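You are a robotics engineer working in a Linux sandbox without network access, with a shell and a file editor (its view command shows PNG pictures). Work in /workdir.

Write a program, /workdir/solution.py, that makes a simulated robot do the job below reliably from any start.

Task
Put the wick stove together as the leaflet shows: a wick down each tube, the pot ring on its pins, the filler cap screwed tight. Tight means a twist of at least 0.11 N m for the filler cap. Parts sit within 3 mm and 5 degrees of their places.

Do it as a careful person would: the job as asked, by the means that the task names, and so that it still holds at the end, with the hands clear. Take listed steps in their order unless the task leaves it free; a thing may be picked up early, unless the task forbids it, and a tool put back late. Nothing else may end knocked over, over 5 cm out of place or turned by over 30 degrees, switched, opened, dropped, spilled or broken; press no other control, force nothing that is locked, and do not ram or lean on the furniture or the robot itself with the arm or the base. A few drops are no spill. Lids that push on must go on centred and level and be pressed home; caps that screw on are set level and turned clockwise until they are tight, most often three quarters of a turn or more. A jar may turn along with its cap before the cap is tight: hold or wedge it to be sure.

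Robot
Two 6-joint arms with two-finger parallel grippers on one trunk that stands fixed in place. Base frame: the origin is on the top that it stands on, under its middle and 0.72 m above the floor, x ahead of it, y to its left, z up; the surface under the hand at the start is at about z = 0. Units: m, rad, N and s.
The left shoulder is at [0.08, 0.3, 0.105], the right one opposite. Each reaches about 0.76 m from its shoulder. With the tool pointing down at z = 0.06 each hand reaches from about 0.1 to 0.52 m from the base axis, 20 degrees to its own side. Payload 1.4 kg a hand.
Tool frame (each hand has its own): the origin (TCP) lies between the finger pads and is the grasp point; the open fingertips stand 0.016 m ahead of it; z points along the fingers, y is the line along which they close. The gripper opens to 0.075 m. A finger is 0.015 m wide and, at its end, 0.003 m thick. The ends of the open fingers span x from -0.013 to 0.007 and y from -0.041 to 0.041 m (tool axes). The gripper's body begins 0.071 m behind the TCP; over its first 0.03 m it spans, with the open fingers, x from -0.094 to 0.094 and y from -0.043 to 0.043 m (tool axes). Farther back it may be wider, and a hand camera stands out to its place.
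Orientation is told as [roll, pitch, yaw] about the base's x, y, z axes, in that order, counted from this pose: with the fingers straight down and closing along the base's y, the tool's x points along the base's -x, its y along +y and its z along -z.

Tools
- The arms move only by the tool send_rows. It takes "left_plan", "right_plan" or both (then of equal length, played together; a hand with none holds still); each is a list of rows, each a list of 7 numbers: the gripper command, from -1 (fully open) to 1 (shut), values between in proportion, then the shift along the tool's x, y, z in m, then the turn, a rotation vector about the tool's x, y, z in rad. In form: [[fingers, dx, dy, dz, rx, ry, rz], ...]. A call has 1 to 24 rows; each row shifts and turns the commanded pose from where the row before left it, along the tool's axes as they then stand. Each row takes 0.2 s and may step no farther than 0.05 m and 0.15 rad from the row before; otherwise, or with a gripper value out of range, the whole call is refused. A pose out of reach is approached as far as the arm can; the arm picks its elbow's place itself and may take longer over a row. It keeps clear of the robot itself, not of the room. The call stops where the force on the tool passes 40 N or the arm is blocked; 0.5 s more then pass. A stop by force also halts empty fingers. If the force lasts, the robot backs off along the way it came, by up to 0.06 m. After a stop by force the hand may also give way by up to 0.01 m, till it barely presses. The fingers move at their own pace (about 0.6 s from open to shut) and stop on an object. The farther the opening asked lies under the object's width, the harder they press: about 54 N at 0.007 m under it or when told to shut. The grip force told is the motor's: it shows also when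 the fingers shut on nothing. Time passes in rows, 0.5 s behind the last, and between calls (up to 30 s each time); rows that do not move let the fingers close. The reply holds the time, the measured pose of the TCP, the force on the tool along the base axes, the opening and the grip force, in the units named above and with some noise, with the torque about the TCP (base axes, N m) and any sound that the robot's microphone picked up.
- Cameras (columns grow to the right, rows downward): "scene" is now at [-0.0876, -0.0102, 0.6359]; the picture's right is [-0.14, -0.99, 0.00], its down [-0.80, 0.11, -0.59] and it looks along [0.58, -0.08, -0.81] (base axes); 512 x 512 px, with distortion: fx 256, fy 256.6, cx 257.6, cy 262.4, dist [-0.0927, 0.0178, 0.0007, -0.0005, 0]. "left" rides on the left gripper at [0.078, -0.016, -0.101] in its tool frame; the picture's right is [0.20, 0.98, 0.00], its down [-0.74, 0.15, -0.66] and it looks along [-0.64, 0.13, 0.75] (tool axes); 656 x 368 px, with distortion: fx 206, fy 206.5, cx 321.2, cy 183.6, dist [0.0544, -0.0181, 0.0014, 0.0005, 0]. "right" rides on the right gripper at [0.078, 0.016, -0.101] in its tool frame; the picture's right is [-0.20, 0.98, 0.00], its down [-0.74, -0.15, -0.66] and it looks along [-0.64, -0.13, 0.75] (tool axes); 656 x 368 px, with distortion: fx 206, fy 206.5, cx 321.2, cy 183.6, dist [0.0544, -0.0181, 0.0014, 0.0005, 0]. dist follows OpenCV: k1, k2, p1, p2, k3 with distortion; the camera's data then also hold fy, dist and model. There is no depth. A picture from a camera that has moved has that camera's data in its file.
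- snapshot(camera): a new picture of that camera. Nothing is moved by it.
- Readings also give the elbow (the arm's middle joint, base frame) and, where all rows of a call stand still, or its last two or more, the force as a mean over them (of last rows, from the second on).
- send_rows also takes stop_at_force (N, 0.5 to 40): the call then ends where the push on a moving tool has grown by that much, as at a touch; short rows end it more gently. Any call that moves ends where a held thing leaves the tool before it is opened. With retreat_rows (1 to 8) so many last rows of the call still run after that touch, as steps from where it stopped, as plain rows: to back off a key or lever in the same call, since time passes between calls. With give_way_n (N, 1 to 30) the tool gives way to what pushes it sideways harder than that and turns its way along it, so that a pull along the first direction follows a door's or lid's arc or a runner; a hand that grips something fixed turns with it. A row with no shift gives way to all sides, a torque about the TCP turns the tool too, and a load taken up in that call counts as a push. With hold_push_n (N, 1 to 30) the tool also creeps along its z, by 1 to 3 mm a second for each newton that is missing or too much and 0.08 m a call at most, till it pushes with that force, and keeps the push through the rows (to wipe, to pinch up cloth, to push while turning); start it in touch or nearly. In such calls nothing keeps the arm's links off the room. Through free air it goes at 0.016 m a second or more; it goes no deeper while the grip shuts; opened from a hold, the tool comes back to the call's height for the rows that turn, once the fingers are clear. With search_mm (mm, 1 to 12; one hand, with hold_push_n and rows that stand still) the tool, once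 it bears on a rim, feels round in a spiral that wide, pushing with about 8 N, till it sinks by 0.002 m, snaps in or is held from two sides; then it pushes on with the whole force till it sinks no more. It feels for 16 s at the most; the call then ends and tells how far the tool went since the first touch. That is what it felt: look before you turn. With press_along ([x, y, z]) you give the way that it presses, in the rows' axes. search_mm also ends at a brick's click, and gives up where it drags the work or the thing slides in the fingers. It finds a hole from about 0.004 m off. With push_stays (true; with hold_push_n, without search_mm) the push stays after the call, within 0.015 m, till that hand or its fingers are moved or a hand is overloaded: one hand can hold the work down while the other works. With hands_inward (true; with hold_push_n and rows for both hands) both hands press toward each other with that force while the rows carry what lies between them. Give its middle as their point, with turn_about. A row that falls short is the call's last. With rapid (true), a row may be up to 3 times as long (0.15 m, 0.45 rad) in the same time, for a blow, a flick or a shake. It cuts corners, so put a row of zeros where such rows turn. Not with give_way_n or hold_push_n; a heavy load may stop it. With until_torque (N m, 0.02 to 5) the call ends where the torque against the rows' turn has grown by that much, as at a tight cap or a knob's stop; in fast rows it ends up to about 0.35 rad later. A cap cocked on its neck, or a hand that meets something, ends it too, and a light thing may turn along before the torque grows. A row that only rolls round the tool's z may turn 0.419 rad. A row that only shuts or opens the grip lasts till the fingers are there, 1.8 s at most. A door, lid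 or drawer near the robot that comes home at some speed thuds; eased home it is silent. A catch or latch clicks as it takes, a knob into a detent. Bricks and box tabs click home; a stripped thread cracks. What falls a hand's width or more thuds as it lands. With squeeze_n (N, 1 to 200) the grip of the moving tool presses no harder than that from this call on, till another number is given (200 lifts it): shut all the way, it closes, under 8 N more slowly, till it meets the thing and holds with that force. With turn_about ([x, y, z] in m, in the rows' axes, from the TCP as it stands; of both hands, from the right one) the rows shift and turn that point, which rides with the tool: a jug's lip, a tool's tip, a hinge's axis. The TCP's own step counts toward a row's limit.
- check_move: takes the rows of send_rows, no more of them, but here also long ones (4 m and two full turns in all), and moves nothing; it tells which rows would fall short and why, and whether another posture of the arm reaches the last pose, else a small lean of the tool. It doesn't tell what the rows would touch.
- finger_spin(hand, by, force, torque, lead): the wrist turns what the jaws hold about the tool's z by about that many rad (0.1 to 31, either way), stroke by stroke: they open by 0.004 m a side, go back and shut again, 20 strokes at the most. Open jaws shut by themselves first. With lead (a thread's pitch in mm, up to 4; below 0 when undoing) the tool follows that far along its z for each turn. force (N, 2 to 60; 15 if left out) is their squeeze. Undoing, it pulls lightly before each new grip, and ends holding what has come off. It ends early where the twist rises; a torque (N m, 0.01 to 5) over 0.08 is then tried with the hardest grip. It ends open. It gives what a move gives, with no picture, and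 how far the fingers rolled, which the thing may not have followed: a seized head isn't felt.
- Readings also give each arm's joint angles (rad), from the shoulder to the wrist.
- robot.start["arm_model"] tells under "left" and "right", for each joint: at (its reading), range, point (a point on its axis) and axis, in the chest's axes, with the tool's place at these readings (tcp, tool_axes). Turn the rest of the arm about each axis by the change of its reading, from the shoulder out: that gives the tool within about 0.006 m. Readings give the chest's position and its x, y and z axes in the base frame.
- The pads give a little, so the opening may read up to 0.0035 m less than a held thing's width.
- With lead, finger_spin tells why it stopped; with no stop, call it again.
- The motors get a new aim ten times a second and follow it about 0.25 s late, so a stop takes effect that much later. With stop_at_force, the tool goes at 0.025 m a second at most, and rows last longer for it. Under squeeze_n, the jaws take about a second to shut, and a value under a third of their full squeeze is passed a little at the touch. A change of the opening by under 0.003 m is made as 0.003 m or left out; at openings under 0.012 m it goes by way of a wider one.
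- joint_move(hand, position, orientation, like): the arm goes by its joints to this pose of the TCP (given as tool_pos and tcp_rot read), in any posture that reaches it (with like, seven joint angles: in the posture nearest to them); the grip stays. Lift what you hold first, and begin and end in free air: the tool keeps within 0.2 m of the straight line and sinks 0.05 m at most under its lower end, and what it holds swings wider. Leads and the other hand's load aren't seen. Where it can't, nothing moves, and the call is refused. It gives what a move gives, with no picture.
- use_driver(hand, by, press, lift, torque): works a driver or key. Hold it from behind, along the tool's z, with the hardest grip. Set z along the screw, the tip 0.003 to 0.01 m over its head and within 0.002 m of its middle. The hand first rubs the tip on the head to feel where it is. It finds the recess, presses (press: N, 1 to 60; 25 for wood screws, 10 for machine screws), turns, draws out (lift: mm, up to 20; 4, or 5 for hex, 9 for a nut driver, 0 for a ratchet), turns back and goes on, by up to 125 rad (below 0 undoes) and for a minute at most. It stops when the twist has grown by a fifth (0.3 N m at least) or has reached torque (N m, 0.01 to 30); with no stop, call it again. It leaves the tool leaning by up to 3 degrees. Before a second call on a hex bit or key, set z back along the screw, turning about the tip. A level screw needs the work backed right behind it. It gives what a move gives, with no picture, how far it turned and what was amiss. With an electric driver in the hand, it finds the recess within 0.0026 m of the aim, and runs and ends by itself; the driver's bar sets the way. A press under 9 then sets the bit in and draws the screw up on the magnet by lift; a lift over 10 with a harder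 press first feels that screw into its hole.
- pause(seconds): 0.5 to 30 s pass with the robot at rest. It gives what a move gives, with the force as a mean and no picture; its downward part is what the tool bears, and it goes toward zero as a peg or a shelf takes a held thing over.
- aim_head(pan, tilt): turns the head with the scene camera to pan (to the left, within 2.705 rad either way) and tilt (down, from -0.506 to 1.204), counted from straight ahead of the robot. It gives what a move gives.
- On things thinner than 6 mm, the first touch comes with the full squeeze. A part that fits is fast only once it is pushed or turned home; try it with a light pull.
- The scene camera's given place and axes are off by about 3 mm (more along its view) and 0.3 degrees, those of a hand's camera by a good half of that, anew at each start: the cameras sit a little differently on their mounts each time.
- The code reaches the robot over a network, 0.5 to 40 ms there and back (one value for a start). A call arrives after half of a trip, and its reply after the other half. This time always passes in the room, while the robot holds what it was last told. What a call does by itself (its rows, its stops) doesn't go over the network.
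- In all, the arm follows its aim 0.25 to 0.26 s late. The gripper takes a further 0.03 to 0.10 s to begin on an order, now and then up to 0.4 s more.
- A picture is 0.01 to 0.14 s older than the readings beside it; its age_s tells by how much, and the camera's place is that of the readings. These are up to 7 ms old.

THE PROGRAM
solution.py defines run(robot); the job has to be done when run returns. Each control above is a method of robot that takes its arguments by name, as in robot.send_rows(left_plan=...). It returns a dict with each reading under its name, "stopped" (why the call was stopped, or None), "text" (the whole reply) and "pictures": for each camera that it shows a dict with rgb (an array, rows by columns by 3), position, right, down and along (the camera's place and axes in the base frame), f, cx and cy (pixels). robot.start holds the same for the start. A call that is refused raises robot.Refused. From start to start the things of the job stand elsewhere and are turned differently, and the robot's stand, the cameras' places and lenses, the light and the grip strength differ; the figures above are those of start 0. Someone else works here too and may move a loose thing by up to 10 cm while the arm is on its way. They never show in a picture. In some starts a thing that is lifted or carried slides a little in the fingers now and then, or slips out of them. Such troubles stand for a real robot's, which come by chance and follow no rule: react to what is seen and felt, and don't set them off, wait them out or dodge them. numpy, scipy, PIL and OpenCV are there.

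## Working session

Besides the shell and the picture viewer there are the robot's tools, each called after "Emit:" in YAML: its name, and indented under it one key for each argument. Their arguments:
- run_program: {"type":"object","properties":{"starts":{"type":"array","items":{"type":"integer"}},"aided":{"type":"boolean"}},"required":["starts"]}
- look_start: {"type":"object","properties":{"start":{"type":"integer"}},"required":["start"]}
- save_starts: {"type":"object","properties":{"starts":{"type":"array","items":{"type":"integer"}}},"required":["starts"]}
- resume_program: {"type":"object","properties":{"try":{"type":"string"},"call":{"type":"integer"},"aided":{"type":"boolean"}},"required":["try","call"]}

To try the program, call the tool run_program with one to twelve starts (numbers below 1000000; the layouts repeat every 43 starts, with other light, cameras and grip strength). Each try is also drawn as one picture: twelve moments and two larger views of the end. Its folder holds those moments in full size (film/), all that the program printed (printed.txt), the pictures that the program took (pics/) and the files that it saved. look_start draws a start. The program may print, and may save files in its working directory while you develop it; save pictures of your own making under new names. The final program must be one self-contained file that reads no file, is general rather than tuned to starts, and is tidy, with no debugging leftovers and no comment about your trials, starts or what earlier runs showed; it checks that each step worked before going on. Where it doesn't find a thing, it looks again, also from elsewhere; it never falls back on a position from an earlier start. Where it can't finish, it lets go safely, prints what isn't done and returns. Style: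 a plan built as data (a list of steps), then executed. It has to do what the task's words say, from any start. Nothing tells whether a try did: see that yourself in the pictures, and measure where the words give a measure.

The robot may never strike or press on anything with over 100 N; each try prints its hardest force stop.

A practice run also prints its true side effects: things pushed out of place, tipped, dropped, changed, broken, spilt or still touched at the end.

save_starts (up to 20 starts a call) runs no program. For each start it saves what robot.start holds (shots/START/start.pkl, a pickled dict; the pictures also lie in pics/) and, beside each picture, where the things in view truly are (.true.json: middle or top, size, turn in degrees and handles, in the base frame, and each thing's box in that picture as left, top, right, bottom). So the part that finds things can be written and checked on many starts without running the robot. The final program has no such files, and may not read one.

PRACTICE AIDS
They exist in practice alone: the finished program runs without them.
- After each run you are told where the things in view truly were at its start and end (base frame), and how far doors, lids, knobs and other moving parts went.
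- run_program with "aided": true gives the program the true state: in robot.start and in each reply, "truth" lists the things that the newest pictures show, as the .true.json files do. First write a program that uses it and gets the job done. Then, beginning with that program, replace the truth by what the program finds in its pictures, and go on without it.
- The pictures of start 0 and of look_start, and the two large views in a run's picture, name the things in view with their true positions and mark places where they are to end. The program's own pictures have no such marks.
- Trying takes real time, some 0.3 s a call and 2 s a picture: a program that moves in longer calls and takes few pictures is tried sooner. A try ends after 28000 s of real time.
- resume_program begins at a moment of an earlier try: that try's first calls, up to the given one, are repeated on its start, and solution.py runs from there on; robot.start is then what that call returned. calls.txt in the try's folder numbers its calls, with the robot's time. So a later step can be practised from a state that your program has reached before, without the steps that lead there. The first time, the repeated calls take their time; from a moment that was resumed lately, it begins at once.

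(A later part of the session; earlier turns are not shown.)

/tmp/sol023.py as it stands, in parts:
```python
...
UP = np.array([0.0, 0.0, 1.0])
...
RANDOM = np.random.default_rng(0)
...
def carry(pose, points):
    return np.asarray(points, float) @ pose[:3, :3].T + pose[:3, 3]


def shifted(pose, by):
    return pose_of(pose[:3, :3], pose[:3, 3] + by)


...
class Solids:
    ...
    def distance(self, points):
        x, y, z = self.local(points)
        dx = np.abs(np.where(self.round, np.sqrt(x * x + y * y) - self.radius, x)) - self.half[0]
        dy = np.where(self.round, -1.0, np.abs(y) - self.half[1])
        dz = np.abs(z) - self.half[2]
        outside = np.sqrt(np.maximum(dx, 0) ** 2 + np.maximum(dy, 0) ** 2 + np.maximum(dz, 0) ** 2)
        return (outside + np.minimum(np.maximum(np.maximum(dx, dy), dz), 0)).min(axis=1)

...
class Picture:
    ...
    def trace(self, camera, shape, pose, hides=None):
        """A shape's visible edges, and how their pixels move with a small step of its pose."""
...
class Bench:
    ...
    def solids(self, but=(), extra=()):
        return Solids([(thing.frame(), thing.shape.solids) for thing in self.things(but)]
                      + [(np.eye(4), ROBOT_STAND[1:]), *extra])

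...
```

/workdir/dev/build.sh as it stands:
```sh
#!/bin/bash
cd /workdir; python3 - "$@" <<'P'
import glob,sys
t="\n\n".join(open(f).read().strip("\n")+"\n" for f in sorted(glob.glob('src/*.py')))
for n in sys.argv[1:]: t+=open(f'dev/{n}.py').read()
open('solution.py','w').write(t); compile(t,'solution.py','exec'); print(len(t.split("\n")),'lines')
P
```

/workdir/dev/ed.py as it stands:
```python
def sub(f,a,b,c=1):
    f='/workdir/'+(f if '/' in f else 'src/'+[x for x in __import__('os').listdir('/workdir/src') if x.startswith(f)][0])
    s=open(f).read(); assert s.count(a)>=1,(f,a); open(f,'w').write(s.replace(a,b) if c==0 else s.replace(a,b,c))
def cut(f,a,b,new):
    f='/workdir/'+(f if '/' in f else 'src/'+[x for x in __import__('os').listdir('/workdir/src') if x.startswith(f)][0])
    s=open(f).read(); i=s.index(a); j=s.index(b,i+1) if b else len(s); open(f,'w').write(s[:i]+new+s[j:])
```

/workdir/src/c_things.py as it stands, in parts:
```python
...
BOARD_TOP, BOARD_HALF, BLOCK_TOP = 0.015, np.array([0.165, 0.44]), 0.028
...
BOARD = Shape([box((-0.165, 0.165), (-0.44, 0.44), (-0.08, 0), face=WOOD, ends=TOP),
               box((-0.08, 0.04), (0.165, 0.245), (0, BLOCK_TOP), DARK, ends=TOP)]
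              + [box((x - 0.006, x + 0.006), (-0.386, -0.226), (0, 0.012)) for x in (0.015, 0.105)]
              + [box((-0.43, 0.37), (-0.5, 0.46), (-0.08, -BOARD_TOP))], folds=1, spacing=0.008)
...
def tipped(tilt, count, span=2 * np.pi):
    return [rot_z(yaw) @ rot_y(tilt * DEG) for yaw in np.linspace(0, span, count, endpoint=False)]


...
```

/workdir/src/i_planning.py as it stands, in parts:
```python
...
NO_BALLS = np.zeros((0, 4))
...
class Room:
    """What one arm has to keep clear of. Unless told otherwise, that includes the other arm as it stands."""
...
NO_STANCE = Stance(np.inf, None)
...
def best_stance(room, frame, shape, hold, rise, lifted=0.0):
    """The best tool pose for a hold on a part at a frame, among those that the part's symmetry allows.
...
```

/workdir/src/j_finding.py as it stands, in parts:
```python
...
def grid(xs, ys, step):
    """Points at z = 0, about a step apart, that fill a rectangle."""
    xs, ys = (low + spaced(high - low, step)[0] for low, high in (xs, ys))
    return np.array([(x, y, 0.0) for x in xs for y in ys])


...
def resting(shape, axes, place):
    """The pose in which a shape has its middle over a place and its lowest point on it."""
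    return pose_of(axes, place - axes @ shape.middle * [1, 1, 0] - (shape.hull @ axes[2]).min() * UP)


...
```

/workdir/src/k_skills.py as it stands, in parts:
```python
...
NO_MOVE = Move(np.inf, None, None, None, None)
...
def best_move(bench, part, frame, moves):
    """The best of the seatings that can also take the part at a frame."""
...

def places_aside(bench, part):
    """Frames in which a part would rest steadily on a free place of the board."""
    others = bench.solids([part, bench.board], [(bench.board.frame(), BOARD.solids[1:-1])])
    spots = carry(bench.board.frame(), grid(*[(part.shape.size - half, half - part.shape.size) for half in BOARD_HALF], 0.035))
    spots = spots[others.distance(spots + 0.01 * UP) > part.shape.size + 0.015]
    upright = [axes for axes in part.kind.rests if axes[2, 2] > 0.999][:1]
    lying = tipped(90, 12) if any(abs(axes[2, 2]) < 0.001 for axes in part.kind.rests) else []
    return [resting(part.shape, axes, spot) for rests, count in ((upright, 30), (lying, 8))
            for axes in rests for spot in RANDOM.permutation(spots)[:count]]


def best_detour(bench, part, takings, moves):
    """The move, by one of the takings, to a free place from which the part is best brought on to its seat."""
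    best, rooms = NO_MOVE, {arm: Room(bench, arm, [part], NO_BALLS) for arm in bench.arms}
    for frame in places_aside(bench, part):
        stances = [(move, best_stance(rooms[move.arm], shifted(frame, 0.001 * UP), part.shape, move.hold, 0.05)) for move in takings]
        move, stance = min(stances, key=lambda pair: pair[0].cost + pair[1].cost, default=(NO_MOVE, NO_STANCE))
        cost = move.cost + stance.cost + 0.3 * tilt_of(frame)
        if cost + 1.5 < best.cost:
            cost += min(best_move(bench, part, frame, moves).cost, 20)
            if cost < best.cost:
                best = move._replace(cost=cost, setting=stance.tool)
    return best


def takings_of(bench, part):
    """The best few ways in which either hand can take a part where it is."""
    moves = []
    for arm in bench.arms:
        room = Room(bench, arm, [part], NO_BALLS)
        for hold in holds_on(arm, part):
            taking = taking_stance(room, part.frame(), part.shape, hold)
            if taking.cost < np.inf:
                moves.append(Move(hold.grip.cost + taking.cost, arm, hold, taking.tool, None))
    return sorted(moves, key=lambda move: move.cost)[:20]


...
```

```bash
cd /workdir/dev; cat /tmp/g0.txt; cat > /tmp/e3.py <<'E'
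from ed import *
cut('k_','def places_aside','def takings_of','''def places_aside(bench, part):
    """Costs and frames in which a part may be let go on a free place of the board: standing, lying, or all but lying."""
    others = bench.solids([part, bench.board], [(bench.board.frame(), BOARD.solids[1:-1])])
    spots = carry(bench.board.frame(), grid(*[(part.shape.size - half, half - part.shape.size) for half in BOARD_HALF], 0.035))
    spots = spots[others.distance(spots + 0.01 * UP) > part.shape.size + 0.015]
    ways = [(0.0, axes, 30) for axes in part.kind.rests if axes[2, 2] > 0.999][:1]
    if any(abs(axes[2, 2]) < 0.001 for axes in part.kind.rests):
        ways += [(cost, axes, count) for cost, tilt, count in ((0.5, 90, 8), (2.5, 80, 3), (2.5, 100, 3)) for axes in tipped(tilt, 12)]
    return [(cost, resting(part.shape, axes, spot)) for cost, axes, count in ways for spot in RANDOM.permutation(spots)[:count]]


def best_detour(bench, part, takings, moves):
    """The move, by one of the takings, to a free place from which the part is best brought on to its seat."""
    best, rooms = NO_MOVE, {arm: Room(bench, arm, [part], NO_BALLS) for arm in bench.arms}
    for cost, frame in places_aside(bench, part):
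        stances = [(move, best_stance(rooms[move.arm], shifted(frame, 0.001 * UP), part.shape, move.hold, 0.05))
                   for move in takings if cost + move.cost + 2 < best.cost]
        move, stance = min(stances, key=lambda pair: pair[0].cost + pair[1].cost, default=(NO_MOVE, NO_STANCE))
        cost += move.cost + stance.cost
        if cost + 1.5 < best.cost:
            cost += min(best_move(bench, part, frame, moves).cost, 20)
            if cost < best.cost:
                best = move._replace(cost=cost, setting=stance.tool)
    return best


''')
E
PYTHONPATH=. python3 /tmp/e3.py; cd ..; export OMP_NUM_THREADS=1; python3 dev/fake2.py 1:cap 1:cap 1:cap 27:cap 0:inner; dev/build.sh hooks
```

```text
23 wind shield 2.18 left | take lean 40  | set lean 40  0.3s route 1.2s rows 87 
23 outer sleeve 3.48 right | take lean 53  | set lean 50  0.3s route 6.5s rows 117 
23 pot ring 2.32 right | take lean 30  | set lean 30  0.1s route 1.0s rows 99 
   sweeps [('r', 60, np.float64(1.5)), ('r', 70, np.float64(1.5)), ('r', 50, np.float64(1.9)), ('r', 60, np.float64(2.5)), ('r', 70, np.float64(2.5)),
23 filler cap 4.05 right | take lean 50  | set lean 50  1.5s route 2.6s rows 82 
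1 cap direct inf detour 11.0 17 right -130 lean 50 q [ 0.43 -0.52  2.75  0.78  0.71 -1.4 ] -> [ 0.22 -0.08  0.03] tilt 100 lean 30  12s
1 cap direct 3.5 right 70 lean 30 q [0.48 0.38 1.92 1.15 1.14 0.94] clr [   7. 1022.  163.  978.]
1 cap direct inf detour 9.3 17 right -130 lean 50 q [ 0.43 -0.52  2.75  0.78  0.71 -1.4 ] -> [ 0.22 -0.23  0.03] tilt 90 lean 40  10s
1 cap direct 3.5 right 70 lean 20 q [0.07 0.14 2.13 1.16 1.38 0.56] clr [   6. 1021.   92.  978.]
1 cap direct inf detour 11.0 17 right -130 lean 50 q [ 0.43 -0.52  2.75  0.78  0.71 -1.4 ] -> [ 0.23 -0.2   0.03] tilt 100 lean 30  13s
1 cap direct 3.4 right 70 lean 30 q [ 1.12  0.12  2.25  1.08  2.   -0.91] clr [   7. 1022.   88.  978.]
27 cap direct inf detour 10.0 2 right 10 lean 10 q [ 0.39 -0.54  2.61  0.93  1.67  0.59] -> [ 0.45 -0.19  0.02] tilt 0 lean 10  4s
27 cap direct 3.5 right 50 lean 50 q [ 0.23  0.07  2.35 -0.15  1.42 -0.12] clr [   4. 1019.  167.  978.]
0 inner direct inf detour 6.3 4 left 130 lean 40 q [0.44 0.96 0.88 0.65 1.85 0.35] -> [0.33 0.26 0.04] tilt 90 lean 40  4s
0 inner direct 2.6 left 50 lean 41 q [-0.59  0.33  2.06  1.05  0.9   0.8 ] clr [  10. 1015.  134.  978.]
2073 lines
```

Emit:
run_program:
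  starts: [47,59,77,79,44,49,70,23]
  aided: true

```text
start 47: the program ran to its end; ended at 879 s after 515 calls; force stops 0; side effects: none; picture: runs/025_start47/film.png
truly, at the start (base frame, m): waxed wick middle [0.3, 0.295, 0.044], turned -90.0 degrees; waxed wick middle [0.34, 0.295, 0.044], turned -90.0 degrees; waxed wick middle [0.38, 0.295, 0.044], turned -90.0 degrees; waxed wick middle [0.3, 0.255, 0.044], turned -90.0 degrees; waxed wick middle [0.34, 0.255, 0.044], turned -90.0 degrees; waxed wick middle [0.38, 0.255, 0.044], turned -90.0 degrees; inner sleeve middle [0.496, 0.229, 0.053], turned 21.0 degrees; outer sleeve middle [0.274, 0.387, 0.055], turned -179.0 degrees; wind shield middle [0.542, 0.406, 0.04], turned -2.0 degrees; flame spreader middle [0.199, -0.176, 0.028], turned -128.0 degrees; pot ring middle [0.42, -0.236, 0.039], turned -90.0 degrees; filler cap middle [0.295, -0.297, 0.024], turned -68.0 degrees; wick board middle [0.36, 0.07, 0.022], turned -90.0 degrees; stove tank middle [0.315, 0.059, 0.111], turned -90.0 degrees; wick stove leaflet middle [0.628, -0.19, 0.133], turned -90.0 degrees
truly, at the end (base frame, m): inner sleeve middle [0.314, 0.079, 0.143], turned -3.0 degrees; outer sleeve middle [0.314, 0.08, 0.145], turned 120.0 degrees; wind shield middle [0.314, 0.08, 0.133], turned -72.0 degrees; flame spreader middle [0.313, 0.08, 0.186], turned -94.0 degrees; pot ring middle [0.314, 0.089, 0.207], turned -90.0 degrees; filler cap middle [0.314, -0.048, 0.082], turned 71.0 degrees; stove tank middle [0.315, 0.059, 0.111], turned -90.0 degrees; wick board middle [0.36, 0.07, 0.022], turned -90.0 degrees; wick stove leaflet middle [0.628, -0.19, 0.133], turned -90.0 degrees
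[313 t=530] setback: the left arm stopped: stopped in row 6 (left hand): the held thing left the tool; the commanded pose is now the measured one
[509 t=870] twist on the cap: 0.35 N m
[515 t=879] the stove is put together
[515 t=879] finished; cpu 204

start 59: the program ran to its end; ended at 749 s after 404 calls; force stops 0; side effects: none; picture: runs/025_start59/film.png
truly, at the start (base frame, m): waxed wick middle [0.3, 0.195, 0.044], turned -90.0 degrees; waxed wick middle [0.34, 0.195, 0.044], turned -90.0 degrees; waxed wick middle [0.38, 0.195, 0.044], turned -90.0 degrees; waxed wick middle [0.3, 0.155, 0.044], turned -90.0 degrees; waxed wick middle [0.34, 0.155, 0.044], turned -90.0 degrees; waxed wick middle [0.38, 0.155, 0.044], turned -90.0 degrees; inner sleeve middle [0.487, 0.043, 0.053], turned -105.0 degrees; outer sleeve middle [0.278, 0.374, 0.055], turned -101.0 degrees; wind shield middle [0.467, 0.35, 0.043], turned -45.0 degrees; pot ring middle [0.42, -0.336, 0.039], turned -90.0 degrees; filler cap middle [0.183, -0.185, 0.016], turned 5.0 degrees; wick stove leaflet middle [0.628, -0.29, 0.133], turned -90.0 degrees; stove tank middle [0.315, -0.041, 0.111], turned -90.0 degrees; wick board middle [0.36, -0.03, 0.022], turned -90.0 degrees
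truly, at the end (base frame, m): waxed wick middle [0.315, -0.059, 0.094], turned -149.0 degrees; inner sleeve middle [0.314, -0.02, 0.143], turned -117.0 degrees; outer sleeve middle [0.503, 0.236, 0.065], turned -82.0 degrees; wind shield middle [0.315, -0.02, 0.133], turned -127.0 degrees; flame spreader middle [0.314, -0.021, 0.186], turned 17.0 degrees; pot ring middle [0.42, -0.336, 0.039], turned -90.0 degrees; filler cap middle [0.183, -0.185, 0.016], turned 5.0 degrees; wick stove leaflet middle [0.628, -0.29, 0.133], turned -90.0 degrees; stove tank middle [0.315, -0.041, 0.111], turned -90.0 degrees; wick board middle [0.36, -0.03, 0.022], turned -90.0 degrees
[249 t=423] setback: the right arm stopped: stopped in row 5 (right hand): the held thing left the tool; the commanded pose is now the measured one
[334 t=568] setback: the left arm stopped: stopped in row 18 (left hand): the held thing left the tool; the commanded pose is now the measured one
[351 t=601] setback: something is in the way of the left hand
[370 t=644] setback: something is in the way of the left hand
[378 t=665] setback: no hand can take the outer sleeve
[386 t=691] setback: no hand can take the outer sleeve
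[394 t=716] setback: no hand can take the outer sleeve
[401 t=736] setback: no hand can take the outer sleeve
[404 t=749] not done: outer sleeve, pot ring, filler cap
[404 t=749] finished; cpu 212

start 77: the program ran to its end; ended at 975 s after 543 calls; force stops 0; side effects: none; picture: runs/025_start77/film.png
truly, at the start (base frame, m): waxed wick middle [0.3, 0.295, 0.044], turned -90.0 degrees; waxed wick middle [0.34, 0.295, 0.044], turned -90.0 degrees; waxed wick middle [0.38, 0.295, 0.044], turned -90.0 degrees; waxed wick middle [0.3, 0.255, 0.044], turned -90.0 degrees; waxed wick middle [0.34, 0.255, 0.044], turned -90.0 degrees; waxed wick middle [0.38, 0.255, 0.044], turned -90.0 degrees; inner sleeve middle [0.585, 0.266, 0.029], turned -86.0 degrees; outer sleeve middle [0.307, 0.449, 0.055], turned 21.0 degrees; wind shield middle [0.476, 0.449, 0.043], turned -161.0 degrees; flame spreader middle [0.266, -0.242, 0.028], turned 1.0 degrees; pot ring middle [0.42, -0.236, 0.039], turned -90.0 degrees; filler cap middle [0.178, -0.105, 0.009], turned 78.0 degrees; wick board middle [0.36, 0.07, 0.022], turned -90.0 degrees; stove tank middle [0.315, 0.059, 0.111], turned -90.0 degrees; wick stove leaflet middle [0.628, -0.19, 0.133], turned -90.0 degrees
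truly, at the end (base frame, m): inner sleeve middle [0.315, 0.08, 0.143], turned -111.0 degrees; outer sleeve middle [0.315, 0.079, 0.145], turned -48.0 degrees; wind shield middle [0.315, 0.079, 0.133], turned 103.0 degrees; flame spreader middle [0.316, 0.08, 0.186], turned 74.0 degrees; pot ring middle [0.315, 0.089, 0.207], turned -90.0 degrees; filler cap middle [0.315, -0.048, 0.082], turned -174.0 degrees; stove tank middle [0.315, 0.059, 0.111], turned -90.0 degrees; wick board middle [0.36, 0.07, 0.022], turned -90.0 degrees; wick stove leaflet middle [0.628, -0.19, 0.133], turned -90.0 degrees
[537 t=965] twist on the cap: 0.53 N m
[543 t=975] the stove is put together
[543 t=975] finished; cpu 243

start 79: the program ran to its end; ended at 857 s after 519 calls; force stops 0; side effects: none; picture: runs/025_start79/film.png
truly, at the start (base frame, m): waxed wick middle [0.3, 0.295, 0.044], turned -90.0 degrees; waxed wick middle [0.34, 0.295, 0.044], turned -90.0 degrees; waxed wick middle [0.38, 0.295, 0.044], turned -90.0 degrees; waxed wick middle [0.3, 0.255, 0.044], turned -90.0 degrees; waxed wick middle [0.34, 0.255, 0.044], turned -90.0 degrees; waxed wick middle [0.38, 0.255, 0.044], turned -90.0 degrees; inner sleeve middle [0.497, 0.074, 0.053], turned 30.0 degrees; outer sleeve middle [0.237, 0.379, 0.055], turned -114.0 degrees; wind shield middle [0.513, 0.426, 0.043], turned 164.0 degrees; flame spreader middle [0.185, -0.246, 0.024], turned -169.0 degrees; pot ring middle [0.42, -0.236, 0.039], turned -90.0 degrees; filler cap middle [0.183, -0.129, 0.016], turned -176.0 degrees; wick board middle [0.36, 0.07, 0.022], turned -90.0 degrees; stove tank middle [0.315, 0.059, 0.111], turned -90.0 degrees; wick stove leaflet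 middle [0.628, -0.19, 0.133], turned -90.0 degrees
truly, at the end (base frame, m): inner sleeve middle [0.315, 0.079, 0.143], turned 30.0 degrees; outer sleeve middle [0.315, 0.08, 0.145], turned -152.0 degrees; wind shield middle [0.315, 0.08, 0.133], turned 96.0 degrees; flame spreader middle [0.315, 0.079, 0.186], turned -65.0 degrees; pot ring middle [0.315, 0.09, 0.207], turned -90.0 degrees; filler cap middle [0.315, -0.048, 0.082], turned 111.0 degrees; stove tank middle [0.315, 0.059, 0.111], turned -90.0 degrees; wick board middle [0.36, 0.07, 0.022], turned -90.0 degrees; wick stove leaflet middle [0.628, -0.19, 0.133], turned -90.0 degrees
[513 t=848] twist on the cap: 0.42 N m
[519 t=857] the stove is put together
[519 t=857] finished; cpu 189

start 44: the program ran to its end; ended at 621 s after 294 calls; force stops 0; side effects: none; picture: runs/025_start44/film.png
truly, at the start (base frame, m): waxed wick middle [0.3, 0.295, 0.044], turned -90.0 degrees; waxed wick middle [0.34, 0.295, 0.044], turned -90.0 degrees; waxed wick middle [0.38, 0.295, 0.044], turned -90.0 degrees; waxed wick middle [0.3, 0.255, 0.044], turned -90.0 degrees; waxed wick middle [0.34, 0.255, 0.044], turned -90.0 degrees; waxed wick middle [0.38, 0.255, 0.044], turned -90.0 degrees; inner sleeve middle [0.585, 0.153, 0.029], turned -94.0 degrees; outer sleeve middle [0.177, 0.359, 0.052], turned -111.0 degrees; wind shield middle [0.402, 0.41, 0.043], turned 41.0 degrees; flame spreader middle [0.215, -0.236, 0.028], turned -131.0 degrees; pot ring middle [0.42, -0.236, 0.039], turned -90.0 degrees; filler cap middle [0.145, -0.144, 0.009], turned -111.0 degrees; wick board middle [0.36, 0.07, 0.022], turned -90.0 degrees; stove tank middle [0.315, 0.059, 0.111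], turned -90.0 degrees; wick stove leaflet middle [0.628, -0.19, 0.133], turned -90.0 degrees
truly, at the end (base frame, m): waxed wick middle [0.348, 0.1, 0.094], turned -90.0 degrees; waxed wick middle [0.315, 0.04, 0.094], turned -162.0 degrees; waxed wick middle [0.281, 0.061, 0.094], turned -174.0 degrees; waxed wick middle [0.348, 0.061, 0.094], turned -114.0 degrees; inner sleeve middle [0.316, 0.08, 0.143], turned 31.0 degrees; outer sleeve middle [0.177, 0.359, 0.052], turned -111.0 degrees; wind shield middle [0.402, 0.41, 0.043], turned 41.0 degrees; flame spreader middle [0.265, -0.256, 0.028], turned -130.0 degrees; pot ring middle [0.42, -0.236, 0.039], turned -90.0 degrees; filler cap middle [0.145, -0.144, 0.009], turned -111.0 degrees; stove tank middle [0.315, 0.059, 0.111], turned -90.0 degrees; wick stove leaflet middle [0.628, -0.19, 0.133], turned -90.0 degrees; wick board middle [0.36, 0.07, 0.022], turned -90.0 degrees
 in run
    _run(_P(robot))
    ~~~~^^^^^^^^^^^
  File "solution.py", line 1979, in run
    while to_do and carry_out(bench, to_do[0], loose):
                    ~~~~~~~~~^^^^^^^^^^^^^^^^^^^^^^^^
  File "solution.py", line 1961, in carry_out
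    if not persist(bench, lambda first: fit_part(bench, part, step, at_once=first and step.name == "wick")):
           ~~~~~~~^^^^^^^^^^^^^^^^^^^^^^^^^^^^^^^^^^^^^^^^^^^^^^^^^^^^^^^^^^^^^^^^^^^^^^^^^^^^^^^^^^^^^^^^^
  File "solution.py", line 1949, in persist
    attempt(count == 0)
    ~~~~~~~^^^^^^^^^^^^
  File "solution.py", line 1961, in <lambda>
    if not persist(bench, lambda first: fit_part(bench, part, step, at_once=first and step.name == "wick")):
                                        ~~~~~~~~^^^^^^^^^^^^^^^^^^^^^^^^^^^^^^^^^^^^^^^^^^^^^^^^^^^^^^^^^^
  File "solution.py", line 2040, in g
    try: return f(*a, **k)
                ~^^^^^^^^^
  File "solution.py", line 1919, in fit_part
    locate(bench, part, step)
    ~~~~~~^^^^^^^^^^^^^^^^^^^
  File "solution.py", line 1859, in locate
    find(bench, [part], seats=[seat_of(bench, step)] + ([hole_of(bench, part)] if part.shape is WICK else []))
    ~~~~^^^^^^^^^^^^^^^^^^^^^^^^^^^^^^^^^^^^^^^^^^^^^^^^^^^^^^^^^^^^^^^^^^^^^^^^^^^^^^^^^^^^^^^^^^^^^^^^^^^^^^
  File "solution.py", line 2040, in g
    try: return f(*a, **k)
                ~^^^^^^^^^
  File "solution.py", line 1426, in find
    search(bench, missing, list(looks), list(seats))
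    ~~~~~~^^^^^^^^^^^^^^^^^^^^^^^^^^^^^^^^^^^^^^^^^^
  File "solution.py", line 1417, in search
    look, ray = look_at(bench, points, parts, [ray for place, ray in aims if length(place - centre) < 0.06])
                ~~~~~~~^^^^^^^^^^^^^^^^^^^^^^^^^^^^^^^^^^^^^^^^^^^^^^^^^^^^^^^^^^^^^^^^^^^^^^^^^^^^^^^^^^^^^
  File "solution.py", line 1378, in look_at
    travel(bench, arm, joints)
    ~~~~~~^^^^^^^^^^^^^^^^^^^^
  File "solution.py", line 1157, in travel
    return arm.follow(corners)
           ~~~~~~~~~~^^^^^^^^^
  File "solution.py", line 875, in follow
    poses = [tool_at(self.side, joints) for joints in np.linspace(start, end, 9)]
                                                      ~~~~~~~~~~~^^^^^^^^^^^^^^^
    delta = np.subtract(stop, start, dtype=type(dt))
TypeError: unsupported operand type(s) for -: 'float' and 'NoneType'

[294 t=621] finished; cpu 229

start 49: the program ran to its end; ended at 1517 s after 711 calls; force stops 0; side effects: none; picture: runs/025_start49/film.png
truly, at the start (base frame, m): waxed wick middle [0.3, 0.195, 0.044], turned -90.0 degrees; waxed wick middle [0.34, 0.195, 0.044], turned -90.0 degrees; waxed wick middle [0.38, 0.195, 0.044], turned -90.0 degrees; waxed wick middle [0.3, 0.155, 0.044], turned -90.0 degrees; waxed wick middle [0.34, 0.155, 0.044], turned -90.0 degrees; waxed wick middle [0.38, 0.155, 0.044], turned -90.0 degrees; inner sleeve middle [0.581, 0.01, 0.029], turned 87.0 degrees; outer sleeve middle [0.207, 0.189, 0.055], turned 38.0 degrees; wind shield middle [0.534, 0.351, 0.039], turned 77.0 degrees; flame spreader middle [0.232, -0.41, 0.028], turned -102.0 degrees; pot ring middle [0.42, -0.336, 0.039], turned -90.0 degrees; filler cap middle [0.174, -0.195, 0.015], turned -99.0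 degrees; wick stove leaflet middle [0.628, -0.29, 0.133], turned -90.0 degrees; stove tank middle [0.315, -0.041, 0.111], turned -90.0 degrees; wick board middle [0.36, -0.03, 0.022], turned -90.0 degrees
truly, at the end (base frame, m): inner sleeve middle [0.314, -0.02, 0.143], turned -42.0 degrees; outer sleeve middle [0.315, -0.019, 0.145], turned 50.0 degrees; wind shield middle [0.316, -0.02, 0.133], turned -7.0 degrees; flame spreader middle [0.314, -0.021, 0.186], turned 5.0 degrees; pot ring middle [0.307, -0.024, 0.207], turned 30.0 degrees; filler cap middle [0.312, -0.126, 0.077], turned -67.0 degrees; wick stove leaflet middle [0.628, -0.29, 0.133], turned -90.0 degrees; stove tank middle [0.315, -0.041, 0.111], turned -90.0 degrees; wick board middle [0.36, -0.03, 0.022], turned -90.0 degrees
[260 t=462] setback: a pose is out of the left arm's reach
[271 t=479] setback: the inner sleeve has slid in the fingers
[462 t=787] setback: the right arm fell short
[499 t=849] setback: the cap isn't on its neck
[549 t=1007] setback: the filler cap isn't to be found
[572 t=1077] setback: the filler cap isn't where it was
[620 t=1238] setback: the filler cap isn't to be found
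[665 t=1373] setback: the filler cap isn't to be found
[709 t=1508] setback: the filler cap isn't to be found
[711 t=1517] not done: filler cap
[711 t=1517] finished; cpu 538

start 70: the program ran to its end; ended at 948 s after 545 calls; force stops 0; side effects: none; picture: runs/025_start70/film.png
truly, at the start (base frame, m): waxed wick middle [0.34, 0.195, 0.044], turned -90.0 degrees; waxed wick middle [0.38, 0.195, 0.044], turned -90.0 degrees; waxed wick middle [0.34, 0.155, 0.044], turned -90.0 degrees; waxed wick middle [0.38, 0.155, 0.044], turned -90.0 degrees; inner sleeve middle [0.576, 0.093, 0.029], turned 92.0 degrees; outer sleeve middle [0.22, 0.365, 0.055], turned 135.0 degrees; wind shield middle [0.507, 0.282, 0.043], turned -83.0 degrees; flame spreader middle [0.251, -0.29, 0.028], turned 83.0 degrees; pot ring middle [0.42, -0.336, 0.039], turned -90.0 degrees; filler cap middle [0.177, -0.245, 0.009], turned -68.0 degrees; wick stove leaflet middle [0.628, -0.29, 0.133], turned -90.0 degrees; stove tank middle [0.315, -0.041, 0.111], turned -90.0 degrees; wick board middle [0.36, -0.03, 0.022], turned -90.0 degrees
truly, at the end (base frame, m): inner sleeve middle [0.314, -0.02, 0.143], turned 77.0 degrees; outer sleeve middle [0.315, -0.02, 0.145], turned 41.0 degrees; wind shield middle [0.315, -0.02, 0.133], turned -156.0 degrees; flame spreader middle [0.314, -0.02, 0.186], turned 153.0 degrees; pot ring middle [0.307, -0.024, 0.207], turned 29.0 degrees; filler cap middle [0.313, -0.148, 0.082], turned 63.0 degrees; wick stove leaflet middle [0.628, -0.29, 0.133], turned -90.0 degrees; stove tank middle [0.314, -0.041, 0.111], turned -91.0 degrees; wick board middle [0.36, -0.03, 0.022], turned -90.0 degrees
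[539 t=940] twist on the cap: 0.56 N m
[545 t=948] the stove is put together
[545 t=948] finished; cpu 212

start 23: the program ran to its end; ended at 880 s after 523 calls; force stops 0; side effects: none; picture: runs/025_start23/film.png
truly, at the start (base frame, m): waxed wick middle [0.3, 0.195, 0.044], turned -90.0 degrees; waxed wick middle [0.34, 0.195, 0.044], turned -90.0 degrees; waxed wick middle [0.38, 0.195, 0.044], turned -90.0 degrees; waxed wick middle [0.3, 0.155, 0.044], turned -90.0 degrees; waxed wick middle [0.34, 0.155, 0.044], turned -90.0 degrees; waxed wick middle [0.38, 0.155, 0.044], turned -90.0 degrees; inner sleeve middle [0.503, 0.042, 0.053], turned 99.0 degrees; outer sleeve middle [0.181, 0.274, 0.053], turned -147.0 degrees; wind shield middle [0.495, 0.349, 0.043], turned -84.0 degrees; flame spreader middle [0.232, -0.276, 0.028], turned 135.0 degrees; pot ring middle [0.42, -0.336, 0.039], turned -90.0 degrees; wick stove leaflet middle [0.635, -0.295, 0.133], turned -90.0 degrees; stove tank middle [0.315, -0.041, 0.111], turned -90.0 degrees; wick board middle [0.36, -0.03, 0.022], turned -90.0 degrees
truly, at the end (base frame, m): inner sleeve middle [0.314, -0.021, 0.143], turned 62.0 degrees; outer sleeve middle [0.314, -0.02, 0.145], turned 179.0 degrees; wind shield middle [0.315, -0.021, 0.133], turned -166.0 degrees; flame spreader middle [0.314, -0.021, 0.186], turned 122.0 degrees; pot ring middle [0.306, -0.025, 0.207], turned 30.0 degrees; filler cap middle [0.314, -0.149, 0.082], turned -92.0 degrees; wick stove leaflet middle [0.635, -0.295, 0.133], turned -90.0 degrees; stove tank middle [0.315, -0.041, 0.111], turned -90.0 degrees; wick board middle [0.36, -0.03, 0.022], turned -90.0 degrees
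[255 t=431] setback: the right arm stopped: stopped in row 5 (right hand): the held thing left the tool; the commanded pose is now the measured one
[517 t=871] twist on the cap: 0.35 N m
[523 t=880] the stove is put together
[523 t=880] finished; cpu 190
```

```bash
cd /workdir; cat > dev/t.sh <<'E'
#!/bin/bash
awk -v a=$2 -v b=$3 '{n=substr($1,2)+0; if(n>=a && n<=b) print}' /workdir/runs/$1/trace.txt | grep -vE "${4:-board|see .* stove|^\S+ \S+ <}" | sed -E 's/ +/ /g; s/send_rows //; s/ t=[0-9]+//' | cut -c1-${W:-170}
E
chmod +x dev/t.sh; dev/t.sh 025_start59 326 378
```

```text
[326] see left outer sleeve: True 0.51/173 0.52/173 moved 1.4mm 0.1deg | err [0.7 0.1 0.6] tilt 0/0 z [0.015, 0.095]
[327] left rows=4 p=[0.28 0.4219 0.1199] F=[0.9, 0.6, 1.0] T=[0.0, 0.03, 0.02] w=0.0175 g=0.0 
[328] see left outer sleeve: True 0.54/175 0.55/175 moved 0.5mm 0.2deg | err [0.9 0.1 0.6] tilt 0/0 z [0.015, 0.095]
[329] left rows=5 p=[0.281 0.4228 0.0891] F=[0.6, 0.9, 2.1] T=[-0.02, 0.07, 0.02] w=0.0175 g=0.0 
[330] left rows=3 p=[0.2806 0.4211 0.088 ] F=[0.7, 0.4, -0.1] T=[0.0, 0.01, 0.02] w=0.0175 g=0.1 
[331] left rows=4 p=[0.2799 0.4211 0.0884] F=[0.7, 1.4, 0.9] T=[0.0, 0.07, -0.03] w=0.0045 g=51.9 {'squeeze_n': 50} 
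[332] left rows=7 p=[0.2795 0.4201 0.1299] F=[0.3, -0.6, -2.6] T=[0.03, -0.02, 0.02] w=0.0045 g=52.0 
[333] see left outer sleeve: True 0.70/64 0.72/65 moved 2.0mm 1.5deg | err [ 2. 0.3 -0.5] tilt 3/3 z [0.056, 0.141]
[333] > set_down outer sleeve outer sleeve 
[334] left rows=24 p=[0.3454 0.0837 0.3183] F=[0.1, 0.4, 1.1] T=[0.0, 0.03, -0.03] w=0.0 g=40.3 stopped in row 18 (left hand): the held thing left the tool; the commanded
[334] setback: the left arm stopped: stopped in row 18 (left hand): the held thing left the tool; the commanded pose is now the measured one
[334] > recover 
[335] left rows=2 p=[0.3455 0.0838 0.3182] F=[-0.4, 0.0, 0.3] T=[0.0, 0.0, 0.04] w=0.018 g=0.0 
[336] > fit_part outer sleeve outer sleeve
[336] > find 
[336] candidate outer sleeve: ev 0 wit 0 at [0.316 0.045 0.289] tilt 8 looks 0
[337] left rows=3 p=[0.346 0.0844 0.3345] F=[-0.3, 0.2, -1.6] T=[-0.01, -0.02, 0.0] w=0.018 g=0.0 
[338] left rows=14 p=[0.2946 0.153 0.3071] F=[-0.1, 1.1, -0.1] T=[-0.03, -0.03, -0.04] w=0.018 g=0.0 
[339] candidate outer sleeve: ev 29 wit 1 at [0.475 0.247 0.064] tilt 90 looks 1
[340] left rows=14 p=[0.4958 0.1828 0.1653] F=[-0.1, 0.1, -1.6] T=[0.03, -0.04, -0.01] w=0.018 g=0.0 
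[341] candidate outer sleeve: ev 62 wit 2 at [0.473 0.247 0.066] tilt 91 looks 2
[341] off_seat outer sleeve: side 349.5 up -40.9 tilt 89.1
[341] > post_watch outer sleeve outer sleeve 
[342] right rows=8 p=[ 0.3469 -0.1263 0.2198] F=[-1.0, -0.1, -1.4] T=[-0.02, -0.03, -0.01] w=0.034 g=0.0 
[342] move outer sleeve left cost 3.5 lean 50 grip (0, 0.0494, 0.0692) from [0.473 0.247 0.066] tilt 89
[342] > take outer sleeve 
[343] left rows=2 p=[0.4959 0.1826 0.1655] F=[-1.9, 0.6, -0.5] T=[0.05, -0.01, 0.01] w=0.018 g=0.1 
[344] left rows=24 p=[0.45 0.2487 0.1362] F=[1.7, -0.9, -0.3] T=[0.0, 0.05, 0.02] w=0.018 g=0.1 
[345] left rows=4 p=[0.4442 0.2419 0.1312] F=[1.0, -0.7, 0.1] T=[0.0, 0.02, 0.03] w=0.018 g=0.0 
[346] see left outer sleeve: True 0.76/91 0.77/91 moved 2.2mm 1.5deg | err [2.1 0.9 0.3] tilt 90/90 z [0.005, 0.127]
[347] left rows=5 p=[0.4569 0.2239 0.1274] F=[-0.4, 0.4, 1.6] T=[-0.02, -0.02, -0.01] w=0.018 g=0.2 
[348] see left outer sleeve: True 0.53/91 0.82/86 moved 6.7mm 0.1deg | err [ 2.4 0.7 -0.1] tilt 91/90 z [0.0, 0.132]
[349] left rows=6 p=[0.4841 0.1943 0.1198] F=[-0.9, -0.4, 3.9] T=[-0.04, 0.03, -0.07] w=0.0175 g=0.1 
[350] left rows=5 p=[0.4854 0.1947 0.1184] F=[-1.5, -1.3, 8.0] T=[-0.05, 0.07, 0.01] w=0.0173 g=0.0 
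[351] left rows=3 p=[0.4857 0.1934 0.1197] F=[1.4, -0.3, 4.6] T=[-0.04, 0.11, -0.05] w=0.0175 g=0.1 
[351] setback: something is in the way of the left hand
[351] > recover 
[352] > fit_part outer sleeve outer sleeve
[352] > find 
[352] candidate outer sleeve: ev 0 wit 0 at [0.477 0.241 0.066] tilt 91 looks 0
[353] left rows=5 p=[0.4707 0.2029 0.1257] F=[0.2, 0.0, -0.7] T=[0.03, -0.04, -0.02] w=0.018 g=0.1 
[354] left rows=7 p=[0.5365 0.259 0.186 ] F=[-4.5, 0.7, -2.6] T=[0.02, -0.06, -0.06] w=0.018 g=0.1 
[355] candidate outer sleeve: ev 40 wit 1 at [0.489 0.222 0.067] tilt 90 looks 1
[356] left rows=18 p=[0.3772 0.209 0.1883] F=[-0.5, -0.6, -1.3] T=[0.03, -0.06, -0.01] w=0.018 g=0.1 
[357] candidate outer sleeve: ev 67 wit 1 at [0.489 0.222 0.067] tilt 90 looks 2
[358] left rows=19 p=[0.5259 0.1681 0.1964] F=[0.5, -0.4, 0.6] T=[0.04, 0.03, -0.02] w=0.018 g=0.1 
[359] candidate outer sleeve: ev 90 wit 2 at [0.49 0.223 0.066] tilt 90 looks 3
[359] off_seat outer sleeve: side 337.6 up -39.7 tilt 89.9
[359] > post_watch outer sleeve outer sleeve 
[359] move outer sleeve left cost 4.5 lean 50 grip (0, 0.0494, 0.0692) from [0.49 0.223 0.066] tilt 90
[359] > take outer sleeve 
[360] left rows=2 p=[0.5258 0.168 0.1963] F=[0.1, -0.2, 0.4] T=[-0.01, 0.03, 0.02] w=0.018 g=0.0 
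[361] left rows=24 p=[0.4754 0.2121 0.1406] F=[0.0, -0.1, 0.7] T=[-0.02, 0.06, 0.04] w=0.018 g=0.1 
[362] left rows=9 p=[0.4726 0.2014 0.1396] F=[1.1, -0.8, 0.0] T=[-0.04, 0.04, -0.04] w=0.018 g=0.0 
[363] see left outer sleeve: True 0.78/91 0.80/91 moved 1.0mm 1.0deg | err [1.1 0.4 0.6] tilt 91/90 z [-0.006, 0.138]
[364] left rows=5 p=[0.4787 0.1907 0.1239] F=[-2.0, 0.6, 0.1] T=[0.03, 0.05, 0.03] w=0.018 g=0.0 
[365] see left outer sleeve: True 0.75/120 0.51/170 moved 1.9mm 0.8deg | err [0. 1.6 1.5] tilt 90/90 z [-0.007, 0.138]
[366] left rows=6 p=[0.4964 0.1701 0.093 ] F=[0.9, 0.0, 2.2] T=[0.03, 0.02, -0.02] w=0.0177 g=0.1 
[367] left rows=4 p=[0.4862 0.1747 0.077 ] F=[-0.4, 0.0, 1.1] T=[-0.03, -0.06, -0.02] w=0.018 g=0.2 
[368] left rows=3 p=[0.4848 0.1783 0.073 ] F=[-2.2, -0.1, 1.2] T=[-0.01, -0.06, 0.05] w=0.018 g=0.0 
[369] left rows=3 p=[0.4842 0.1782 0.0717] F=[-3.5, 1.7, 0.0] T=[-0.01, -0.08, 0.0] w=0.018 g=0.0 
[370] left rows=3 p=[0.4884 0.175 0.0766] F=[0.7, 0.4, -0.7] T=[-0.04, 0.04, 0.02] w=0.018 g=0.0 
[370] setback: something is in the way of the left hand
[370] > recover 
[371] > fit_part outer sleeve outer sleeve
[371] > find 
[371] candidate outer sleeve: ev 0 wit 0 at [0.491 0.222 0.066] tilt 90 looks 0
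[372] left rows=6 p=[0.4894 0.175 0.1479] F=[0.0, -0.2, -2.4] T=[-0.03, -0.06, 0.0] w=0.018 g=0.0 
[373] left rows=21 p=[0.4622 0.2698 0.1586] F=[-0.7, -0.6, -0.9] T=[0.02, -0.03, -0.04] w=0.018 g=0.1 
[374] candidate outer sleeve: ev 15 wit 1 at [0.503 0.237 0.068] tilt 77 looks 1
[375] left rows=11 p=[0.4657 0.1363 0.1699] F=[-2.5, -0.1, -0.1] T=[-0.01, -0.01, -0.03] w=0.018 g=0.1 
[376] candidate outer sleeve: ev 36 wit 0 at [0.503 0.235 0.066] tilt 90 looks 2
[377] left rows=19 p=[0.5813 0.2345 0.187 ] F=[-3.1, 0.3, -1.4] T=[-0.02, 0.01, -0.05] w=0.018 g=0.0 
[378] candidate outer sleeve: ev 78 wit 2 at [0.502 0.236 0.066] tilt 90 looks 3
[378] off_seat outer sleeve: side 346.9 up -40.1 tilt 90.0
[378] setback: no hand can take the outer sleeve
[378] > recover 
```

```bash
cd /workdir; dev/t.sh 025_start44 284 294;  echo; W=260 dev/t.sh 025_start49 254 271 "board|see |^\S+ \S+ <"
```

```text
[284] candidate flame spreader: ev 38 wit 1 at [ 0.216 -0.24 0.027] tilt 1 looks 1
[285] right rows=7 p=[ 0.3321 -0.1585 0.1592] F=[-0.9, -0.6, -1.3] T=[0.04, -0.02, 0.0] w=0.0749 g=0.1 
[286] candidate flame spreader: ev 68 wit 2 at [ 0.216 -0.24 0.027] tilt 1 looks 2
[286] off_seat flame spreader: side 332.3 up -161.2 tilt 0.9
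[286] > post_watch flame spreader flame spreader 
[287] right rows=24 p=[ 0.3924 -0.0871 0.2775] F=[1.0, -0.3, 1.9] T=[0.0, 0.1, -0.01] w=0.0749 g=0.1 
[288] right rows=1 p=[ 0.3924 -0.0871 0.2773] F=[1.5, 1.1, 0.9] T=[-0.01, 0.02, -0.01] w=0.0749 g=0.0 
[288] move flame spreader left cost 2.5 lean 30 grip (0, 0, 0.02) from [ 0.216 -0.24 0.027] tilt 1
[288] > take flame spreader 
[289] left rows=2 p=[0.2194 0.1973 0.1636] F=[-0.5, -0.2, -0.1] T=[0.05, 0.0, 0.01] w=0.0346 g=0.1 
[290] left rows=24 p=[ 0.1795 -0.1427 0.2144] F=[-2.6, 6.0, -5.0] T=[-0.05, -0.1, 0.08] w=0.0346 g=0.1 
[291] left rows=10 p=[ 0.211 -0.232 0.09 ] F=[1.6, -5.7, 1.6] T=[0.05, 0.04, -0.04] w=0.0346 g=0.0 
[292] see left flame spreader: False 0.05/87 0.11/84 moved 0.0mm 0.0deg
[292] setback: the flame spreader isn't where it was
[292] > recover 
[293] > fit_part flame spreader flame spreader
[293] > find 
[293] candidate flame spreader: ev 0 wit 0 at [ 0.216 -0.24 0.027] tilt 1 looks 0
[294] left rows=4 p=[ 0.211 -0.2339 0.1214] F=[0.2, 1.8, -0.2] T=[0.0, 0.03, -0.02] w=0.0346 g=0.2 
[294] Traceback (most recent call last):
[294] left errors [ 3.8 -2.5 -1.1] [ 0.2 -0.8 -0. ] [ 0.08 0.08 0.18 0.4 -0.43 -0.98] cam [ 0.0759 -0.0159 -0.0991]
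[294] right errors [ 9.9 -1.5 -0.9] [-0.5 -1. -0. ] [-0.15 0.6 0.09 2.55 0.63 -1.42] cam [ 0.0784 0.0151 -0.0976]
[294] stove [0. 0. 0.] [0. 0. 0.]
[294] wick [33.8 19.3 49.7] [-0.1 -0.2 0. ]
[294] wick [-0.3 39.2 49.8] [-0. -0.2 -0. ]
[294] wick [-33.9 19.7 50.1] [-0. -0.3 0. ]
[294] wick [-34.1 -19.4 49.5] [-0.1 -0.2 0. ]
[294] wick [ -0.5 -39.1 50.5] [0.5 0.3 0. ]
[294] wick [ 33.5 -19.2 50.4] [-0.2 -0.4 -0. ]
[294] inner sleeve [-0.1 0.1 90.7] [ 0. 0.2 -0. ]
[294] flame spreader [-101.7 -316.3 -0.4] [ 0.9 0.3 -61.1]
[294] wind shield [ 88.7 329.7 0.3] [ 0.1 0. -120.6]
[294] outer sleeve [-125.6 279.7 -1.4] [ 23.3 0.2 -178.1]
[294] pot ring [ 103.1 -326.2 12.2] [ 0.5 -0. -0. ]
[294] filler cap [-171.4 -222.9 3.9] [ 0.6 178. 1.6]
[294] finished; cpu 229

[255] left rows=6 p=[0.6136 0.0107 0.036 ] F=[0.7, 0.9, -0.5] T=[-0.02, -0.01, -0.04] w=0.0749 g=0.1 
[256] left rows=3 p=[0.6116 0.0113 0.0264] F=[0.0, -0.1, 0.5] T=[-0.01, 0.01, -0.03] w=0.0749 g=0.1 
[257] left rows=3 p=[0.6096 0.0118 0.0245] F=[0.8, -0.7, 0.7] T=[-0.01, 0.03, 0.01] w=0.0749 g=0.0 
[258] left rows=3 p=[0.6114 0.0103 0.0342] F=[-0.5, -0.2, 0.5] T=[-0.02, -0.01, -0.03] w=0.0749 g=0.1 
[259] left rows=3 p=[0.6099 0.0107 0.0295] F=[1.8, -0.9, -0.3] T=[-0.04, 0.05, 0.01] w=0.0749 g=0.0 
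[260] left rows=4 p=[0.6098 0.0106 0.0284] F=[0.0, 1.0, -0.5] T=[-0.01, -0.03, -0.02] w=0.0583 g=20.9 {'squeeze_n': 25} 
[260] setback: a pose is out of the left arm's reach
[260] > recover 
[261] > fit_part inner sleeve inner sleeve
[262] > put_aside left 
[262] > lay_down left 
[262] > park right
[263] right rows=4 p=[ 0.3509 -0.2962 0.2189] F=[-0.9, 0.4, -1.0] T=[0.04, -0.03, 0.01] w=0.0199 g=0.1 
[264] left rows=3 p=[0.6083 0.0109 0.0414] F=[-2.0, 0.5, -1.4] T=[-0.03, -0.05, -0.01] w=0.0583 g=21.1 
[265] left rows=21 p=[0.3341 0.3314 0.0901] F=[0.9, -0.6, -0.5] T=[-0.02, 0.01, -0.01] w=0.0583 g=20.9 
[267] left rows=8 p=[0.3284 0.3339 0.0588] F=[0.5, -0.1, 0.4] T=[0.03, -0.03, 0.05] w=0.0583 g=20.9 
[269] left rows=5 p=[0.3294 0.3334 0.0441] F=[-0.1, 0.9, 0.8] T=[-0.03, 0.02, 0.03] w=0.0583 g=21.1 
[269] > let_go left
[270] left rows=2 p=[0.3287 0.3336 0.0439] F=[-0.6, 0.8, 0.1] T=[-0.03, 0.0, 0.02] w=0.0749 g=0.1 
[271] left rows=6 p=[0.3303 0.3337 0.0862] F=[0.8, 0.2, -0.6] T=[-0.03, 0.02, 0.0] w=0.0749 g=0.1 
[271] setback: the inner sleeve has slid in the fingers
[271] > recover 
```

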